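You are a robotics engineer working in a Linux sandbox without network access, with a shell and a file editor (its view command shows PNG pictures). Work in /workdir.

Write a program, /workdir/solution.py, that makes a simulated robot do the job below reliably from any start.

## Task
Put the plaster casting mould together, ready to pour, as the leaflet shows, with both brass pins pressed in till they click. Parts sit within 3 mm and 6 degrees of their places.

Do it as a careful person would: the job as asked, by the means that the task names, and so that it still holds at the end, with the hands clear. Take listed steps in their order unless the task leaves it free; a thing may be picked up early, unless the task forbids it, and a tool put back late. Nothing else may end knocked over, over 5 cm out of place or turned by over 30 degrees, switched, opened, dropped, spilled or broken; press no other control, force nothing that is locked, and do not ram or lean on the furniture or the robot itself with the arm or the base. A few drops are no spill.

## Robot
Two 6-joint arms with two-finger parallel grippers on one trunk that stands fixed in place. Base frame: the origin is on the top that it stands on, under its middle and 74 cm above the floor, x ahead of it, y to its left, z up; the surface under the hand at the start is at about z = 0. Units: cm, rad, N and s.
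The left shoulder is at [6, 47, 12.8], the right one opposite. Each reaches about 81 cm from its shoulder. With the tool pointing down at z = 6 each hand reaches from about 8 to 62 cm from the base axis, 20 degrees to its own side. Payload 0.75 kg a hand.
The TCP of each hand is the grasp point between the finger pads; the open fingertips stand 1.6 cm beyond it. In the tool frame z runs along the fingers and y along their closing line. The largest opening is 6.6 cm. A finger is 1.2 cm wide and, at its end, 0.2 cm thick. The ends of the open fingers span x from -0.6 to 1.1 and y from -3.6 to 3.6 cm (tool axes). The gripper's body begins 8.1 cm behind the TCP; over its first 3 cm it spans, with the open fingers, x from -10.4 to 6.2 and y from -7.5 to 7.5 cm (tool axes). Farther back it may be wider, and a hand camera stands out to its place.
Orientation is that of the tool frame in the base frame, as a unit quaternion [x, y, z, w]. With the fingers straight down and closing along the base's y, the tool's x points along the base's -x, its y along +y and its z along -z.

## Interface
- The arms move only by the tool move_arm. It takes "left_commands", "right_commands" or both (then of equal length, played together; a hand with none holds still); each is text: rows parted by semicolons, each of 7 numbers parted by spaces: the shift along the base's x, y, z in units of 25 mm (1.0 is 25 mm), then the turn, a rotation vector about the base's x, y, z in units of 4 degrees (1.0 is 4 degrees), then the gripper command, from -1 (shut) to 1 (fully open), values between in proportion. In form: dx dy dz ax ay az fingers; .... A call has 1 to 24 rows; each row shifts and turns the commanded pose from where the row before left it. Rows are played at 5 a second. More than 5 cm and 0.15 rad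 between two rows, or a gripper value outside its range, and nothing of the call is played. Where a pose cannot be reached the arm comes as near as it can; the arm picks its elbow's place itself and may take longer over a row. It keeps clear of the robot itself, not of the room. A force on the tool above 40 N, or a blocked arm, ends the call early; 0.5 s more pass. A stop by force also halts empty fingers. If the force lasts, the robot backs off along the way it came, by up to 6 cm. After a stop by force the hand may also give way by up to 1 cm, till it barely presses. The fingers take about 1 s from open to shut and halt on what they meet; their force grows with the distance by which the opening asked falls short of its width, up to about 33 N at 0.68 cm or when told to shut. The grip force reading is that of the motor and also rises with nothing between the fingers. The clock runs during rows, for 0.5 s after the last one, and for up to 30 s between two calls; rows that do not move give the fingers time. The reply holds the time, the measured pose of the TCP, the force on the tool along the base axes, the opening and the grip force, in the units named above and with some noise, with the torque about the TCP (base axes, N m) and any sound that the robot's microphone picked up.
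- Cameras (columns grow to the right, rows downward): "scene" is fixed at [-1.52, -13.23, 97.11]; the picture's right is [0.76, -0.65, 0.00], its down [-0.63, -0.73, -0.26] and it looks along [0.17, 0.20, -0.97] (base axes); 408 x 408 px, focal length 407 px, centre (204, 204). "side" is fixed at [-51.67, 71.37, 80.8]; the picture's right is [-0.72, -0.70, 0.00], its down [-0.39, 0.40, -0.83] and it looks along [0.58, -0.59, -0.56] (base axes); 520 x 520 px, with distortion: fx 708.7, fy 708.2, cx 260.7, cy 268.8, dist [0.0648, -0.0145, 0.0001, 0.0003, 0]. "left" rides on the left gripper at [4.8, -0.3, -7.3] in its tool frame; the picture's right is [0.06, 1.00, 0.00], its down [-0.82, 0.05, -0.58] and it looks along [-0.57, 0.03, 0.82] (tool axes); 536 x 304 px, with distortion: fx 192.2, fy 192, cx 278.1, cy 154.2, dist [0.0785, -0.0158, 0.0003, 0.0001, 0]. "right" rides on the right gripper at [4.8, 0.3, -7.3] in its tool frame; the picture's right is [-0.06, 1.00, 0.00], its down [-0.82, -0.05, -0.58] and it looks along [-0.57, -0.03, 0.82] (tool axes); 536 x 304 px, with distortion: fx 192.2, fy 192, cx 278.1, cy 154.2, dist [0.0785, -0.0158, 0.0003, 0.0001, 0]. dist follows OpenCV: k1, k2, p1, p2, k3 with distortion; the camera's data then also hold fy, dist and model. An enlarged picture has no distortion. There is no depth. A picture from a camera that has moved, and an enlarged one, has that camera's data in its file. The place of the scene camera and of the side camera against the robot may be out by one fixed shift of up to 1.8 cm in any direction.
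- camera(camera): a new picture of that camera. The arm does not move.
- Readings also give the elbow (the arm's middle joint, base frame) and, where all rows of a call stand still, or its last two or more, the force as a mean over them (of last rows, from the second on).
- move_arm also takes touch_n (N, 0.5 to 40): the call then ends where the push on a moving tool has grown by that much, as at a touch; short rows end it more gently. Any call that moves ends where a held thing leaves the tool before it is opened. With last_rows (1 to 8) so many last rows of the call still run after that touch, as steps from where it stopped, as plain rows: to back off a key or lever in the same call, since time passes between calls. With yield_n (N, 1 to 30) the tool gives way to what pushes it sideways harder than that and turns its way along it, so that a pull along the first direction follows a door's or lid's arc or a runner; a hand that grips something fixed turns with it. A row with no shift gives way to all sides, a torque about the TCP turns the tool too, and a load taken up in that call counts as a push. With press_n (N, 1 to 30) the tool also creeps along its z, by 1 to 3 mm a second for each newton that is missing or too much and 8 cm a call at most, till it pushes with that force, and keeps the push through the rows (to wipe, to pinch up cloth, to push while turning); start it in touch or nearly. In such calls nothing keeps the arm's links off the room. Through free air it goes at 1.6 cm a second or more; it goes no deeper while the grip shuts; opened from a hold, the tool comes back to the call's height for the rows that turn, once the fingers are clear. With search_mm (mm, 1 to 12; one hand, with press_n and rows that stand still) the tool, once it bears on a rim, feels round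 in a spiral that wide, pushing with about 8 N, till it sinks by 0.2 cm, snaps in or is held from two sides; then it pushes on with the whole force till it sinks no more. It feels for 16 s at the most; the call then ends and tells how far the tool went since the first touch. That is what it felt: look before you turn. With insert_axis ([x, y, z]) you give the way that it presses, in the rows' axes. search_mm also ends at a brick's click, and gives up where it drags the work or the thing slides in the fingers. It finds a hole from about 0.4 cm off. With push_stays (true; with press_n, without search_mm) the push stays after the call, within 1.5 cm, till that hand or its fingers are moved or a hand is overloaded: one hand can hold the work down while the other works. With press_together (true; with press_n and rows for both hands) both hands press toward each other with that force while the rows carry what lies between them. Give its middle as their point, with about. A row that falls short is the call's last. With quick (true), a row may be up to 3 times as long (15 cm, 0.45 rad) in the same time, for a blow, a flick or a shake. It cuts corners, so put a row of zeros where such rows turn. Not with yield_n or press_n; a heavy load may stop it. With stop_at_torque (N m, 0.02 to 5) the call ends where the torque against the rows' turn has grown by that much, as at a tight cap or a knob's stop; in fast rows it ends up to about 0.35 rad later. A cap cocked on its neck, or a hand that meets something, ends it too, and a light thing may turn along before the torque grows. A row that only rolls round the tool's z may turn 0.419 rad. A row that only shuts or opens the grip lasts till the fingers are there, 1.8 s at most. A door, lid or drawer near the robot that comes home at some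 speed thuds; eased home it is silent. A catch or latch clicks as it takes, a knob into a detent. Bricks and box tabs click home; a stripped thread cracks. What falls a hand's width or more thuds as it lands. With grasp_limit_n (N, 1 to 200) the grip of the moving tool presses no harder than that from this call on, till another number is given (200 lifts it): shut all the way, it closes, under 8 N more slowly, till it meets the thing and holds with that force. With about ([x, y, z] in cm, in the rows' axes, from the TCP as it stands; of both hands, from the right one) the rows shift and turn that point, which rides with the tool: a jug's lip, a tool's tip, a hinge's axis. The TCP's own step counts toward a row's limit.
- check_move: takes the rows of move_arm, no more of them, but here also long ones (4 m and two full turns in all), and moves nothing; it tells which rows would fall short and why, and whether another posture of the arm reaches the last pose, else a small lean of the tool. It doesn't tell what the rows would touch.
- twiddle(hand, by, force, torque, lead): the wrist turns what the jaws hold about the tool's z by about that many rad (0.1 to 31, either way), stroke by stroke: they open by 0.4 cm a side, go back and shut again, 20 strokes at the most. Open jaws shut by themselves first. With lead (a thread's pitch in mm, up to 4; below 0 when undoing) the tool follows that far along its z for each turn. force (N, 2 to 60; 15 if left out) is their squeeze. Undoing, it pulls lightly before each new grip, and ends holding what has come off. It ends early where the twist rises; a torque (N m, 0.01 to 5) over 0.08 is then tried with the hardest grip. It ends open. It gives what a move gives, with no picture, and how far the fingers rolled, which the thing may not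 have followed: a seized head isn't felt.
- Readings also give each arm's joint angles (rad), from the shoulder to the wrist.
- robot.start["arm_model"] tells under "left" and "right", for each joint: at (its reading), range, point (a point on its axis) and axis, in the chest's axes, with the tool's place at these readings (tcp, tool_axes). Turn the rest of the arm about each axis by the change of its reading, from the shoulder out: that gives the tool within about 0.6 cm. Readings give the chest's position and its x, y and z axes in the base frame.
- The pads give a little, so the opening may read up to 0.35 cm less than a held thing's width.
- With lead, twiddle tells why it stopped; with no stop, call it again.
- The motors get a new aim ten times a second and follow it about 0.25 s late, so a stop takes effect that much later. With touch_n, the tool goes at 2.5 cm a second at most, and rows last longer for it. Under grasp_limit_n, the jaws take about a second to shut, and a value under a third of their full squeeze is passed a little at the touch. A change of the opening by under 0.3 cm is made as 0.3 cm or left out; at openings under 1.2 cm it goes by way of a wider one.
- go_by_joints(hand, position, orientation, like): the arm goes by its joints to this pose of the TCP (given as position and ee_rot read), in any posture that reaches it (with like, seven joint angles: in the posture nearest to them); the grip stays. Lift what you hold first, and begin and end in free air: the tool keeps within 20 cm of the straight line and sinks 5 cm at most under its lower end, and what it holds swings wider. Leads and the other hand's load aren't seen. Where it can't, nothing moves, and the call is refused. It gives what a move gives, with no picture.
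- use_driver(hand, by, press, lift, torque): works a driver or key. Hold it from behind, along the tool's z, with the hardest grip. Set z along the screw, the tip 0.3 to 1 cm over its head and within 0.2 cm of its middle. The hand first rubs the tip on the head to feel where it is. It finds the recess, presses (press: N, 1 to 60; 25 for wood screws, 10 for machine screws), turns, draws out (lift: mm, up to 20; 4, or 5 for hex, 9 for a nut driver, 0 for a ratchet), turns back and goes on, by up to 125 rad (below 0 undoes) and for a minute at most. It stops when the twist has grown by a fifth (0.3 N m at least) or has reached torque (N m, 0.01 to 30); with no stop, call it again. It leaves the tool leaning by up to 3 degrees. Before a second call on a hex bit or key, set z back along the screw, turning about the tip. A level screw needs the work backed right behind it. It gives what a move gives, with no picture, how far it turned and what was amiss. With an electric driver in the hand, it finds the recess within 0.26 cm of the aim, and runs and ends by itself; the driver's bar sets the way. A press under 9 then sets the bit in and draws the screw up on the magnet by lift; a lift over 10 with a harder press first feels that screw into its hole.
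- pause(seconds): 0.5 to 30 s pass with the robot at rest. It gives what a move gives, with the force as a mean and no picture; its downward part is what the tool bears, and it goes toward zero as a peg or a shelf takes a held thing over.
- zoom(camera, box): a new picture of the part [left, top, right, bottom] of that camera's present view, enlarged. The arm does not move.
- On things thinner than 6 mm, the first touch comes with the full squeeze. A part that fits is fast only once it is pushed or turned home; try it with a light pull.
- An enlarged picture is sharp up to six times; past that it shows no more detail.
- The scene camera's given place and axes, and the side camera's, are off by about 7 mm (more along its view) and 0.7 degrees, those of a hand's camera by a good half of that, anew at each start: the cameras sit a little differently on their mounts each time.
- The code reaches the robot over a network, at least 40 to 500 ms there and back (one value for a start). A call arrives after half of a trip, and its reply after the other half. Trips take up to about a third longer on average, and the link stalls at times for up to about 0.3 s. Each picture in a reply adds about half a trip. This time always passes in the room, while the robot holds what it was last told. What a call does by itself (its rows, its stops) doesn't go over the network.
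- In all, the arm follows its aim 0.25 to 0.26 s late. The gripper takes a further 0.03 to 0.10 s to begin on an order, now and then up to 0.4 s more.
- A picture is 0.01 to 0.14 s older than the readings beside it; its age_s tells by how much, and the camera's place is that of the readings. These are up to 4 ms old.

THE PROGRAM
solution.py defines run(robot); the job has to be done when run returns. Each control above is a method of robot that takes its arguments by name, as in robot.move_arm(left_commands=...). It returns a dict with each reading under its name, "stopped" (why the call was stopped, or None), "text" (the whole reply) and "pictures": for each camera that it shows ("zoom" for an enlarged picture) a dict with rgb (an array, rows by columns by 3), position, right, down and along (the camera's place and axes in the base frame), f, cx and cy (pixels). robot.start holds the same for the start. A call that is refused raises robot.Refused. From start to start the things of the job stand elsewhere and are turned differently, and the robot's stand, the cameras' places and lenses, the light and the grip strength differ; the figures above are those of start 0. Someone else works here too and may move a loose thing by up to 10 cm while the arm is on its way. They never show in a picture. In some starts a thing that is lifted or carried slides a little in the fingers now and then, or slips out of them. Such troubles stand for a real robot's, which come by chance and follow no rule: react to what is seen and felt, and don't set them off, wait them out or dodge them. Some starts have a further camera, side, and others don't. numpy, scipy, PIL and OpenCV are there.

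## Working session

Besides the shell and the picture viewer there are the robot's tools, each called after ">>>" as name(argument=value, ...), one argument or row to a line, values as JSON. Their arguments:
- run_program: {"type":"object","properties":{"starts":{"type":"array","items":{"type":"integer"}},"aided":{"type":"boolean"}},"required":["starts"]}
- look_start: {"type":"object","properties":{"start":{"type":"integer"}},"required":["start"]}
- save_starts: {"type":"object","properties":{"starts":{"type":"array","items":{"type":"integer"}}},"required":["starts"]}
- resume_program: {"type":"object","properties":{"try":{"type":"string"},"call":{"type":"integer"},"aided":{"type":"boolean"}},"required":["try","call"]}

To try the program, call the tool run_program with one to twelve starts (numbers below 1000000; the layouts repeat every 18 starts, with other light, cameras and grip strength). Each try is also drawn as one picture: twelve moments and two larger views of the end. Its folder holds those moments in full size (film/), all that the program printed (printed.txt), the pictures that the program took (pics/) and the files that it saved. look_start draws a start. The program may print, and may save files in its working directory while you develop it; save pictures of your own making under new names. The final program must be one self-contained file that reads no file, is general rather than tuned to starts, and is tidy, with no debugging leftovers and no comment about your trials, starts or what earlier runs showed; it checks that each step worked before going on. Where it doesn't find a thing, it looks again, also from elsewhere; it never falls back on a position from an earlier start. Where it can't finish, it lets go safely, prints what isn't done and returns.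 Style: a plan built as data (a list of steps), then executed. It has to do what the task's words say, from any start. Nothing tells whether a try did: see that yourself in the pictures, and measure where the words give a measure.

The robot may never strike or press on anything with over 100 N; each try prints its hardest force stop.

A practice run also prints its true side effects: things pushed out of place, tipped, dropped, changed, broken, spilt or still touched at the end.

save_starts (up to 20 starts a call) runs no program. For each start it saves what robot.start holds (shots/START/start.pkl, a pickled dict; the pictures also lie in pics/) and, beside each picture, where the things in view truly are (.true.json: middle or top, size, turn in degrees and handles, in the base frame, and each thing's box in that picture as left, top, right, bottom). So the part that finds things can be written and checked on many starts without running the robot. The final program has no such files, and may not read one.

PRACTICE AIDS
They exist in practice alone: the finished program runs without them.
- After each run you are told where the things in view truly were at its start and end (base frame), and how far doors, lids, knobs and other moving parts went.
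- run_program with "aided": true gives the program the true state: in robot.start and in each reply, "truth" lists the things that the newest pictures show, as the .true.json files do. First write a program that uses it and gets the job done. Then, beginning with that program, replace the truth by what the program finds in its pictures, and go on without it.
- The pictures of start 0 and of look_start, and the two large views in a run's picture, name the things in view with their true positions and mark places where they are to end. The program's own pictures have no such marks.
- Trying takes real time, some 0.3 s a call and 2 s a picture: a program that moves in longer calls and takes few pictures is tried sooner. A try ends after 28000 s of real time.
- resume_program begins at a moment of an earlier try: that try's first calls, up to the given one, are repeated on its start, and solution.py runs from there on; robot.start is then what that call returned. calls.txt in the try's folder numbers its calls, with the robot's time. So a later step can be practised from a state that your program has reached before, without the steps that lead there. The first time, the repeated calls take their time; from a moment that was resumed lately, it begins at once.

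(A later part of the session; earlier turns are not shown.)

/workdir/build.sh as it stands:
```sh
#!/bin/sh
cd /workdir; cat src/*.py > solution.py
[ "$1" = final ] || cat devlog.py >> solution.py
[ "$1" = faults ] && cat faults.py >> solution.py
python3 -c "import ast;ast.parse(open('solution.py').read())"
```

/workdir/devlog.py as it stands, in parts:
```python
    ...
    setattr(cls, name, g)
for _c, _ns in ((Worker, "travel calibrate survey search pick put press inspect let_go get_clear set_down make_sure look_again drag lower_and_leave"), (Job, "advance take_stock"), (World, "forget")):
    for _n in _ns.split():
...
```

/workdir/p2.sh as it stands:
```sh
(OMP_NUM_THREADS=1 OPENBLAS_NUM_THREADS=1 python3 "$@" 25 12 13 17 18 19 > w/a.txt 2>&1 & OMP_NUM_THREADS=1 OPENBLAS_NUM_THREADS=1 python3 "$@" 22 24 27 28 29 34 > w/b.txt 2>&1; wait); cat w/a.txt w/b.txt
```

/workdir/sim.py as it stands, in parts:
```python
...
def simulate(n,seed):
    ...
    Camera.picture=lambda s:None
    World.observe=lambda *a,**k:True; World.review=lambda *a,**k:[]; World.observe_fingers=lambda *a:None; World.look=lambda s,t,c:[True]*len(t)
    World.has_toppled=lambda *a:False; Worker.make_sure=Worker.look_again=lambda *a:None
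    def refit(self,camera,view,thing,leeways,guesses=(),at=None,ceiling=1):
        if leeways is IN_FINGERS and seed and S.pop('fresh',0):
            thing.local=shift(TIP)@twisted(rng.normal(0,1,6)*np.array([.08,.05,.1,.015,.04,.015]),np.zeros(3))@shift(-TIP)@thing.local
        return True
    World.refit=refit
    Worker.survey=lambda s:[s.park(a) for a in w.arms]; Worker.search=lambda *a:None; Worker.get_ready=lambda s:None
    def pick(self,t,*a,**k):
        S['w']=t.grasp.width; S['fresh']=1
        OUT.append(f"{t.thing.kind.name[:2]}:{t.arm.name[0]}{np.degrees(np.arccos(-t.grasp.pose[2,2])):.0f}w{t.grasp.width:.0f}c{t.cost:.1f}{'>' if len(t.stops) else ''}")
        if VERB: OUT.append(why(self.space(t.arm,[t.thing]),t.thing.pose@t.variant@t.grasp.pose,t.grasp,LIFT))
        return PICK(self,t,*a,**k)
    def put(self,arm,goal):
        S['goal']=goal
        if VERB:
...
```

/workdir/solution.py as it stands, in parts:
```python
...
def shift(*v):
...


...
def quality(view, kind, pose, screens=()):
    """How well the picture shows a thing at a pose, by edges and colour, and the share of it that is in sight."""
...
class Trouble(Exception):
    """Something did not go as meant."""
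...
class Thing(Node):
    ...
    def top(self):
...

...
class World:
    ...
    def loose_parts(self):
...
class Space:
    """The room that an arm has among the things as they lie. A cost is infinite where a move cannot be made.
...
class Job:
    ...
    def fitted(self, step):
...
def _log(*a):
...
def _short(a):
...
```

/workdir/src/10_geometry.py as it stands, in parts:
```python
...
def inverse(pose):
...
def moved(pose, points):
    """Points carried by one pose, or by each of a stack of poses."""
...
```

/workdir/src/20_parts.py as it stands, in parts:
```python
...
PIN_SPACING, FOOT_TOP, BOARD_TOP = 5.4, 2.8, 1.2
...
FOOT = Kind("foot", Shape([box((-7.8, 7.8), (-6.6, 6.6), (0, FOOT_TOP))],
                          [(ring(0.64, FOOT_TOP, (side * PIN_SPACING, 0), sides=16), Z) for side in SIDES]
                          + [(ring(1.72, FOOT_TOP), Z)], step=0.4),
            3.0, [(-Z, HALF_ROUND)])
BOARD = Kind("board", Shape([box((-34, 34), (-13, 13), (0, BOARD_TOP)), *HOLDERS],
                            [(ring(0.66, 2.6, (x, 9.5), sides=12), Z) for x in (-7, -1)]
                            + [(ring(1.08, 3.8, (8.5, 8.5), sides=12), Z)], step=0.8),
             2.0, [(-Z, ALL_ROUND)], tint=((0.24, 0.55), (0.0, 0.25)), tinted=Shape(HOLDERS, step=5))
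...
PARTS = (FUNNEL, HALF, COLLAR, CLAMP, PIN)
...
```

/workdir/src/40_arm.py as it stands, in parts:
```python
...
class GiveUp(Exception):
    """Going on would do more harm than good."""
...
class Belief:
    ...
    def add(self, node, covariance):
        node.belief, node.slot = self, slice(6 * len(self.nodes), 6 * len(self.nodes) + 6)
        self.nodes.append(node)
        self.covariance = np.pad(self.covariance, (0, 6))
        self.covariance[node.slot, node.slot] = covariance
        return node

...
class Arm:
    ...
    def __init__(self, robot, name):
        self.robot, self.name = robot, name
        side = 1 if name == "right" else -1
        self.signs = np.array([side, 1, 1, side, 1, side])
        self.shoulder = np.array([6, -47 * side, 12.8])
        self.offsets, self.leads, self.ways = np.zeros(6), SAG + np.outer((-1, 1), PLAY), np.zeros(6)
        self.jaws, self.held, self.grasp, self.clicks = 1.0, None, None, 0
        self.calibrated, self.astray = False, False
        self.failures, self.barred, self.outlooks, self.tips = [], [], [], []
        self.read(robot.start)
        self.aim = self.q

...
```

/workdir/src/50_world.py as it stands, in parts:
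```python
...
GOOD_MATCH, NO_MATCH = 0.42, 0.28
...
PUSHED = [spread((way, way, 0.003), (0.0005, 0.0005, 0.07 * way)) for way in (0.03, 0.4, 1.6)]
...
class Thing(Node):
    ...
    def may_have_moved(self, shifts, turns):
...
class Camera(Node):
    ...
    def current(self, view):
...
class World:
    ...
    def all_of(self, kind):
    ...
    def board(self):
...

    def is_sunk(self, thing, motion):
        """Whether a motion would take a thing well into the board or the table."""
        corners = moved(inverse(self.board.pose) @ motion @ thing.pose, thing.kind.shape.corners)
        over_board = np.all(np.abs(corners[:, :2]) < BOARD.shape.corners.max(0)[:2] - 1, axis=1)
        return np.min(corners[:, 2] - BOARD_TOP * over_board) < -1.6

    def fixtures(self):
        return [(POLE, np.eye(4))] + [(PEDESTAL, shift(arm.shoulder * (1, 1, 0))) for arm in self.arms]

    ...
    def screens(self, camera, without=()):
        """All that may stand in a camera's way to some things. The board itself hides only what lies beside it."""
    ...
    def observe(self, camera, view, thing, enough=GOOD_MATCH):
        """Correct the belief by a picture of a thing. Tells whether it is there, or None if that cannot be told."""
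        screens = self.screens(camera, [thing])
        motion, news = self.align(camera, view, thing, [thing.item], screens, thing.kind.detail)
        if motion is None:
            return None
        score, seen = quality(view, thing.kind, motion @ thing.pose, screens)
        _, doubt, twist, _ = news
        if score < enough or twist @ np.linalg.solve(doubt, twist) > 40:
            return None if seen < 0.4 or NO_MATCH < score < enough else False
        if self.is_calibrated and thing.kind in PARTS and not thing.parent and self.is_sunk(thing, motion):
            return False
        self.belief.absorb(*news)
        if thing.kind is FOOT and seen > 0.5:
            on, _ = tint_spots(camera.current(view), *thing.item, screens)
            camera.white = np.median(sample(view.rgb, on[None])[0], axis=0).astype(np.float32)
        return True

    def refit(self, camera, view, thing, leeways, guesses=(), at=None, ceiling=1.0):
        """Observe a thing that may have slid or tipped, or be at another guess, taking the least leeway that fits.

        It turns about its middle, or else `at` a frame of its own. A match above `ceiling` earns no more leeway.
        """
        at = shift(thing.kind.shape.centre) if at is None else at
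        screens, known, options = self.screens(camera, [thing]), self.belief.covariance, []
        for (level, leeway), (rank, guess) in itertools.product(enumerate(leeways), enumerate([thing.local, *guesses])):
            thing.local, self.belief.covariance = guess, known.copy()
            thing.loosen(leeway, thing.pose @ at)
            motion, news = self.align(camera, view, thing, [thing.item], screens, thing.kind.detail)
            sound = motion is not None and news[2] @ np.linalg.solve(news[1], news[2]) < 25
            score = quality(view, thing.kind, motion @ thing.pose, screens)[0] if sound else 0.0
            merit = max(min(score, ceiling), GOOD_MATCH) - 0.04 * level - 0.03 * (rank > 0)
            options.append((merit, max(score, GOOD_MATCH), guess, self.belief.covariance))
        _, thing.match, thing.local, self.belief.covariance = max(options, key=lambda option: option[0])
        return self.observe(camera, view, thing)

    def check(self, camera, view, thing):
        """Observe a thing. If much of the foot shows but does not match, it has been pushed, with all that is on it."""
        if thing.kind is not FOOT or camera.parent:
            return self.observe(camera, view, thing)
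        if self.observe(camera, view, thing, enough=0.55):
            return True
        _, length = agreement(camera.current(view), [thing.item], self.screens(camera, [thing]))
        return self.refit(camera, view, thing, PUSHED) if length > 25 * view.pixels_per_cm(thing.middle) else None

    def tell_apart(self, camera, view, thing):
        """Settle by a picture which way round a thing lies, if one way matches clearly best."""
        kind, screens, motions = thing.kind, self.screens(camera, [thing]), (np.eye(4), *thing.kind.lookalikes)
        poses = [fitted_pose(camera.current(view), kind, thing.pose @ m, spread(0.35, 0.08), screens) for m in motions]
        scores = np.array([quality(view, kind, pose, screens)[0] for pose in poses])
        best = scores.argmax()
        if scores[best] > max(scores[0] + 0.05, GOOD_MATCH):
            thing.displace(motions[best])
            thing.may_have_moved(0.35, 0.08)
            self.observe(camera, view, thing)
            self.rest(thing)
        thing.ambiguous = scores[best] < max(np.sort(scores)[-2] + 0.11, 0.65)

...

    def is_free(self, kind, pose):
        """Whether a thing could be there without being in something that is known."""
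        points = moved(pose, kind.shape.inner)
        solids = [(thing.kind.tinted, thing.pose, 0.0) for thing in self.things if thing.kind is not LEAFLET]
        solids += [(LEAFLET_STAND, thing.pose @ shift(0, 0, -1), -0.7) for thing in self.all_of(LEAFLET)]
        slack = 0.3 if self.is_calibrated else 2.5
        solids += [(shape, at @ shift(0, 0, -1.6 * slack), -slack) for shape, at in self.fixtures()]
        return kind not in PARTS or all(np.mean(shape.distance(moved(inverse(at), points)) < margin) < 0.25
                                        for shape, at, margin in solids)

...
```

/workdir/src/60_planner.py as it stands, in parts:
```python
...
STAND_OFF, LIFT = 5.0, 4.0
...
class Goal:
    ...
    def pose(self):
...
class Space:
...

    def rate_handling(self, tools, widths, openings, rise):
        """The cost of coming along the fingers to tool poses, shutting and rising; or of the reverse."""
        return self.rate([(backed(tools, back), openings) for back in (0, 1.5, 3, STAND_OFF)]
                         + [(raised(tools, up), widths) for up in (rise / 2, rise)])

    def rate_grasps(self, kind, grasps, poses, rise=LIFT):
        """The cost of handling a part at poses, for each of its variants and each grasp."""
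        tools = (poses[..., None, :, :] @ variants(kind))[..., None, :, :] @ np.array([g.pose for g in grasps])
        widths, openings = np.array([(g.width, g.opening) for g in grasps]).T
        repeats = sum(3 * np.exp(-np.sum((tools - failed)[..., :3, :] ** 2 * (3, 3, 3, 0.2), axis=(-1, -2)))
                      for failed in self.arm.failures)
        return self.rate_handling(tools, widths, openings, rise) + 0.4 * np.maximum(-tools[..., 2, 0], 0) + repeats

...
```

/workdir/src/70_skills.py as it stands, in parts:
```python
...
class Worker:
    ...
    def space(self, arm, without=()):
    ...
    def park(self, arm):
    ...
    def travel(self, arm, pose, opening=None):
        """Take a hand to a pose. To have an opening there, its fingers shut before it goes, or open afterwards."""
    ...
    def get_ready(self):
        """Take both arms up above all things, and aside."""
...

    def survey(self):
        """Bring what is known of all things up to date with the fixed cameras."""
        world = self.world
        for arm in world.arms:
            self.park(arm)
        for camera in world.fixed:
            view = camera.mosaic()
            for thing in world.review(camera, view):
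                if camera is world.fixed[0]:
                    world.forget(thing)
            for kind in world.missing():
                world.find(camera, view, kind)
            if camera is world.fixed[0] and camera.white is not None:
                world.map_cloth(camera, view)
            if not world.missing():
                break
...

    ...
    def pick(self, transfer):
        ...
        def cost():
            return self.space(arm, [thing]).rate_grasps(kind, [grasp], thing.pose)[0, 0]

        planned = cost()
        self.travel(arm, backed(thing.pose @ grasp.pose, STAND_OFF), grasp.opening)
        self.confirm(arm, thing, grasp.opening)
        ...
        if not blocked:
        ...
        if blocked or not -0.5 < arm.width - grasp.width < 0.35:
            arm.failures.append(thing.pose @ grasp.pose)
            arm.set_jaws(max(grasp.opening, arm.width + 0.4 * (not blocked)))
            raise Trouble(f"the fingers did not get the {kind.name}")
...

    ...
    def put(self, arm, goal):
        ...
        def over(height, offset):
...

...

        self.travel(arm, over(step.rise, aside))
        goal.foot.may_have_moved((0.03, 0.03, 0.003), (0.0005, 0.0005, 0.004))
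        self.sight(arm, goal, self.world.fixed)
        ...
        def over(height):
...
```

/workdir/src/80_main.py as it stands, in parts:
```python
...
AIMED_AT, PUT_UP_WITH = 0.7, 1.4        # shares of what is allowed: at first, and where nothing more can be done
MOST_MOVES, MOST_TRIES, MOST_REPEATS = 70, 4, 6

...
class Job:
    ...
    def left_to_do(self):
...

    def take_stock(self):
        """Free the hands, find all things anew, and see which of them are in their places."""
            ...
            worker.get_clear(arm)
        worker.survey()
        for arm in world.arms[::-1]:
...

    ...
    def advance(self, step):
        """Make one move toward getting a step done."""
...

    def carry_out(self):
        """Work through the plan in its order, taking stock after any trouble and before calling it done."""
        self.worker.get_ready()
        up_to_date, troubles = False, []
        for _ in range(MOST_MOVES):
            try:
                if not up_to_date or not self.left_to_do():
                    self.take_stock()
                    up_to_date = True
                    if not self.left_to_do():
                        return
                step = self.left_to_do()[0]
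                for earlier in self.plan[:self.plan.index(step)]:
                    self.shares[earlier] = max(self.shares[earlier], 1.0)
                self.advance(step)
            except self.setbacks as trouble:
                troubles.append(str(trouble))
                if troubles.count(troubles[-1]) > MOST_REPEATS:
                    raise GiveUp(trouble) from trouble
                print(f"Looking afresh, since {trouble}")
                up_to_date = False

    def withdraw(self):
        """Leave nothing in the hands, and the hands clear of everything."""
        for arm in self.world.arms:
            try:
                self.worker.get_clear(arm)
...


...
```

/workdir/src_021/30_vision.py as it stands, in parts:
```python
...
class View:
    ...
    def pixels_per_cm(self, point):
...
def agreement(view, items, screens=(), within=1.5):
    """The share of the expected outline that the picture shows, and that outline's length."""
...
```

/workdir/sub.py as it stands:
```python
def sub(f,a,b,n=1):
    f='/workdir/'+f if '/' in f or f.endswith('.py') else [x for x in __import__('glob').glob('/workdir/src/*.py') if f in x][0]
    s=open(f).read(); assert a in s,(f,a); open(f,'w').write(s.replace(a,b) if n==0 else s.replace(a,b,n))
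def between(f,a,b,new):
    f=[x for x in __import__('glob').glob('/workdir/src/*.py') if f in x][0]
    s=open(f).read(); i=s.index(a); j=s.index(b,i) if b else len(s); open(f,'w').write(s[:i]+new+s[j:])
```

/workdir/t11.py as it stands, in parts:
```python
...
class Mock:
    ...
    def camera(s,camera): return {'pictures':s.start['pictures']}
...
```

```bash
cd /workdir && cp -r src src_024 && cat > e1.py <<'EOF'
from sub import *
# sunk fits lose merit
between('50_','    def is_sunk','    def fixtures','''    def depth_sunk(self, thing, motion):
        """How far a motion would take a loose part into the board or the table, once that can be told."""
        if thing.kind not in PARTS or thing.parent or not self.is_calibrated:
            return 0.0
        corners = moved(inverse(self.board.pose) @ motion @ thing.pose, thing.kind.shape.corners)
        over_board = np.all(np.abs(corners[:, :2]) < BOARD.shape.corners.max(0)[:2] - 1, axis=1)
        return max(np.max(BOARD_TOP * over_board - corners[:, 2]), 0.0)

''')
sub('50_','if self.is_calibrated and thing.kind in PARTS and not thing.parent and self.is_sunk(thing, motion):','if self.depth_sunk(thing, motion) > 1.6:')
sub('50_','''            merit = max(min(score, ceiling), GOOD_MATCH) - 0.04 * level - 0.03 * (rank > 0)
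''','''            flaws = 0.04 * level + 0.03 * (rank > 0) + (0.15 * self.depth_sunk(thing, motion) if sound else 0.0)
            merit = max(min(score, ceiling) - flaws, GOOD_MATCH - 0.04 * level - 0.03 * (rank > 0))
''')
between('50_','    def check(self','    def tell_apart','''    def check(self, camera, view, thing):
        """Observe a thing; with a fixed camera, only once that has seen the foot.

        If the camera overhead shows much of the foot and it does not match, it has been pushed, with all that is on it.
        """
        if camera.parent or thing.kind is not FOOT:
            return self.observe(camera, view, thing) if camera.parent or camera.white is not None else None
        verdict = self.observe(camera, view, thing, enough=0.55)
        if verdict or camera is not self.fixed[0]:
            return verdict
        _, length = agreement(camera.current(view), [thing.item], self.screens(camera, [thing]))
        return self.refit(camera, view, thing, PUSHED) if length > 25 * view.pixels_per_cm(thing.middle) else None

''')
# attempts are remembered
sub('40_','self.failures, self.barred','self.tried, self.barred')
sub('60_','''        repeats = sum(3 * np.exp(-np.sum((tools - failed)[..., :3, :] ** 2 * (3, 3, 3, 0.2), axis=(-1, -2)))
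                      for failed in self.arm.failures)''','''        repeats = sum(2.5 * np.exp(-np.sum((tools - tried)[..., :3, :] ** 2 * (3, 3, 3, 0.2), axis=(-1, -2)))
                      for tried in self.arm.tried)''')
sub('60_','''"""The cost of handling a part at poses, for each of its variants and each grasp."""''','''"""The cost of handling a part at poses, for each of its variants and each grasp; more if tried before."""''')
sub('70_','''            return self.space(arm, [thing]).rate_grasps(kind, [grasp], thing.pose)[0, 0]

        planned = cost()
''','''            return self.space(arm, [thing]).rate_handling(thing.pose[None] @ grasp.pose, grasp.width, grasp.opening)[0]

        planned = cost()
        arm.tried.append(thing.pose @ grasp.pose)
''')
sub('60_','def rate_handling(self, tools, widths, openings, rise):','def rate_handling(self, tools, widths, openings, rise=LIFT):')
sub('70_','''            arm.failures.append(thing.pose @ grasp.pose)
''','')
sub('70_','''        self.travel(arm, over(step.rise, aside))
''','''        arm.tried.append(over(drop, 0))
        self.travel(arm, over(step.rise, aside))
''')
# doubt everything
sub('40_','''        node.belief, node.slot = self, slice(6 * len(self.nodes), 6 * len(self.nodes) + 6)
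''','''        node.belief, node.slot, node.prior = self, slice(6 * len(self.nodes), 6 * len(self.nodes) + 6), covariance
''')
sub('50_','''    def is_free(self, kind, pose):''','''    def doubt_all(self):
        """Give up what has been learnt, but for how the fitted parts sit on the foot."""
        self.things, self.mirages = [thing for thing in self.things if thing.goal or thing.kind is FOOT], []
        for foot in self.all_of(FOOT):
            foot.may_have_moved(1.0, (0.006, 0.006, 0.05))
        for node in (*self.fixed, *self.arms, *(arm.camera for arm in self.arms)):
            self.belief.covariance[node.slot, node.slot] += node.prior
        for arm in self.arms:
            arm.calibrated, arm.outlooks = False, []

    def is_free(self, kind, pose):''')
sub('70_','''    def survey(self):
        """Bring what is known of all things up to date with the fixed cameras."""
        world = self.world
        for arm in world.arms:
            self.park(arm)
''','''    def survey(self, from_scratch):
        """Bring what is known of all things up to date with the fixed cameras."""
        world = self.world
        for arm in world.arms:
            self.park(arm)
        if from_scratch:
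            world.doubt_all()
''')
sub('80_','def take_stock(self):','def take_stock(self, from_scratch):')
sub('80_','worker.survey()','worker.survey(from_scratch)')
between('80_','    def carry_out','    def withdraw','''    def carry_out(self):
        """Work through the plan in its order, taking stock after any trouble and before calling it done.

        A trouble that keeps coming back casts doubt on all that has been learnt.
        """
        self.worker.get_ready()
        up_to_date, troubles, repeats = False, [], 0
        for _ in range(MOST_MOVES):
            try:
                if not up_to_date or not self.left_to_do():
                    self.take_stock(from_scratch=repeats == MOST_REPEATS // 2)
                    up_to_date, repeats = True, 0
                    if not self.left_to_do():
                        return
                step = self.left_to_do()[0]
                for earlier in self.plan[:self.plan.index(step)]:
                    self.shares[earlier] = max(self.shares[earlier], 1.0)
                self.advance(step)
            except self.setbacks as trouble:
                troubles.append(str(trouble))
                up_to_date, repeats = False, troubles.count(troubles[-1])
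                if repeats > MOST_REPEATS:
                    raise GiveUp(trouble) from trouble
                print(f"Looking afresh, since {trouble}")

''')
sub('80_','70, 4, 6','80, 4, 8')
sub('sim.py','Worker.survey=lambda s:','Worker.survey=lambda s,f:')
sub('devlog.py','(World, "forget")','(World, "forget doubt_all")')
EOF
python3 e1.py; sed -n '/def refit/,/def check/p' src/50_world.py; cat faults.py
```

```text
    def refit(self, camera, view, thing, leeways, guesses=(), at=None, ceiling=1.0):
        """Observe a thing that may have slid or tipped, or be at another guess, taking the least leeway that fits.

        It turns about its middle, or else `at` a frame of its own. A match above `ceiling` earns no more leeway.
        """
        at = shift(thing.kind.shape.centre) if at is None else at
        screens, known, options = self.screens(camera, [thing]), self.belief.covariance, []
        for (level, leeway), (rank, guess) in itertools.product(enumerate(leeways), enumerate([thing.local, *guesses])):
            thing.local, self.belief.covariance = guess, known.copy()
            thing.loosen(leeway, thing.pose @ at)
            motion, news = self.align(camera, view, thing, [thing.item], screens, thing.kind.detail)
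            sound = motion is not None and news[2] @ np.linalg.solve(news[1], news[2]) < 25
            score = quality(view, thing.kind, motion @ thing.pose, screens)[0] if sound else 0.0
            flaws = 0.04 * level + 0.03 * (rank > 0) + (0.15 * self.depth_sunk(thing, motion) if sound else 0.0)
            merit = max(min(score, ceiling) - flaws, GOOD_MATCH - 0.04 * level - 0.03 * (rank > 0))
            options.append((merit, max(score, GOOD_MATCH), guess, self.belief.covariance))
        _, thing.match, thing.local, self.belief.covariance = max(options, key=lambda option: option[0])
        return self.observe(camera, view, thing)

    def check(self, camera, view, thing):


# ================================================================== practice faults (not in the final program)
_put0 = Worker.put
def _put(self, arm, goal):
    if 'dice' not in _S:
        _S['dice'] = d = np.random.default_rng(int(1000 * abs(_REC[0][2]["left_position"][0]) + 100 * abs(_REC[0][2]["right_position"][1])))
        _S['drops'] = {str(d.choice(["first half", "second half"])), str(d.choice(["collar", "collar", "funnel"]))}
        _S['shove'] = str(d.choice(["second pin", "first half", "first clamp", "second clamp", "funnel", "none", "none"]))
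        print("faults", _S['drops'], _S['shove'])
    d, w = _S['dice'], self.world
    if goal.step.name == _S['shove']:
        _S['shove'] = None; a = d.uniform(0, 6.28); _log("INJECT shove")
        w.foot.local = shift(1.5 * np.cos(a), 1.5 * np.sin(a), 0) @ w.foot.local @ turn(Z * d.uniform(-5, 5) * DEG)
    if goal.step.name in _S['drops']:
        _S['drops'].discard(goal.step.name); follow = arm.follow
        def part(corners, pace=1.0):
            path = arm.paced([arm.q, *corners], 1.0); del arm.follow
            arm.follow(path[:max(2, int(len(path) * d.uniform(0.15, 0.85)))]); _log("INJECT drop", _short(arm.held))
            arm.set_jaws(WIDEST); arm.set_jaws(0); raise Trouble("injected drop")
        arm.follow = part
    return _put0(self, arm, goal)
Worker.put = _put
```

```bash
cd /workdir && cat > e1.py <<'EOF'
from sub import *
between('50_','            score = quality(view, thing.kind, motion @ thing.pose, screens)[0] if sound','            options.append((merit','''            score = 0.0
            if sound:
                score = quality(view, thing.kind, motion @ thing.pose, screens)[0] - self.depth_sunk(thing, motion) / 7
            merit = max(min(score, ceiling), GOOD_MATCH) - 0.04 * level - 0.03 * (rank > 0)
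''')
EOF
python3 e1.py
cat > faults2.py <<'EOF'


# ================================================================== practice faults 2 (not in the final program)
_adv0, _rg0 = Job.advance, Space.rate_grasps
def _rg(self, kind, grasps, poses, rise=LIFT):
    r = _rg0(self, kind, grasps, poses, rise); b = _S.get('blocked')
    if b and kind is b[0] and poses.ndim == 2 and np.linalg.norm((moved(poses, kind.shape.centre) - b[1])[:2]) < 1.5: return r + np.inf
    return r
def _adv(self, step):
    if 'dice' not in _S:
        _S['dice'] = d = np.random.default_rng(int(1000 * abs(_REC[0][2]["left_position"][0]) + 100 * abs(_REC[0][2]["right_position"][1])))
        _S['doubt'] = str(d.choice(["second pin", "first half", "second half", "first clamp", "second clamp", "collar", "funnel"])); _S['left'] = 4
        _S['drag'] = {"second pin", "second clamp"}; print("faults", _S['doubt'])
    d, w = _S['dice'], self.world
    if step.name == _S['doubt'] and _S['left']:
        _S['left'] -= 1
        if not _S['left']:
            _log("INJECT corrupt")
            for a in w.arms: a.offsets = a.offsets + d.normal(0, 0.006, 6)
            for c in w.fixed: c.local = shift(d.normal(0, 0.6, 3)) @ c.local
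        raise Trouble("injected")
    _S['blocked'] = None
    if step.name in _S['drag'] and not self.fitted(step):
        _S['drag'].discard(step.name); t = [t for t in w.loose_parts() if t.kind is step.kind]
        if len(t) == 1 and t[0].top[2] - t[0].bottom < 3.5: _S['blocked'] = (step.kind, t[0].middle); _log("INJECT block", _short(t[0]))
    return _adv0(self, step)
Job.advance, Space.rate_grasps = _adv, _rg
EOF
sed -i 's/^\[ "\$1" = faults \].*/&\n[ "$1" = faults2 ] \&\& cat faults2.py >> solution.py/' build.sh; sh build.sh faults2; tail -3 solution.py; awk 'length>120' src/*.py; (sh p2.sh sim.py brief seed=4 2>&1 | cut -c1-200)
```

```text
        if len(t) == 1 and t[0].top[2] - t[0].bottom < 3.5: _S['blocked'] = (step.kind, t[0].middle); _log("INJECT block", _short(t[0]))
    return _adv0(self, step)
Job.advance, Space.rate_grasps = _adv, _rg
25 (7) s4 17s cl:r90w2c8.6 n=11
12 (12) s4 22s n=11
13 (13) s4 23s n=11
17 (17) s4 9s n=8
18 (0) s4 15s cl:l32w3c8.3 n=9
19 (1) s4 25s pi:l80w1c8.2 n=11
22 (4) s4 24s cl:l90w2c7.9 n=11
24 (6) s4 66s ha:l40w3c16.8> cl:r105w3c19.6> cl:r60w2c7.5 n=13
27 (9) s4 49s ha:l40w5c16.3> cl:r75w2c8.6 n=14
28 (10) s4 22s n=11
29 (11) s4 20s pi:r54w1c8.4 n=11
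34 (16) s4 10s n=8
```

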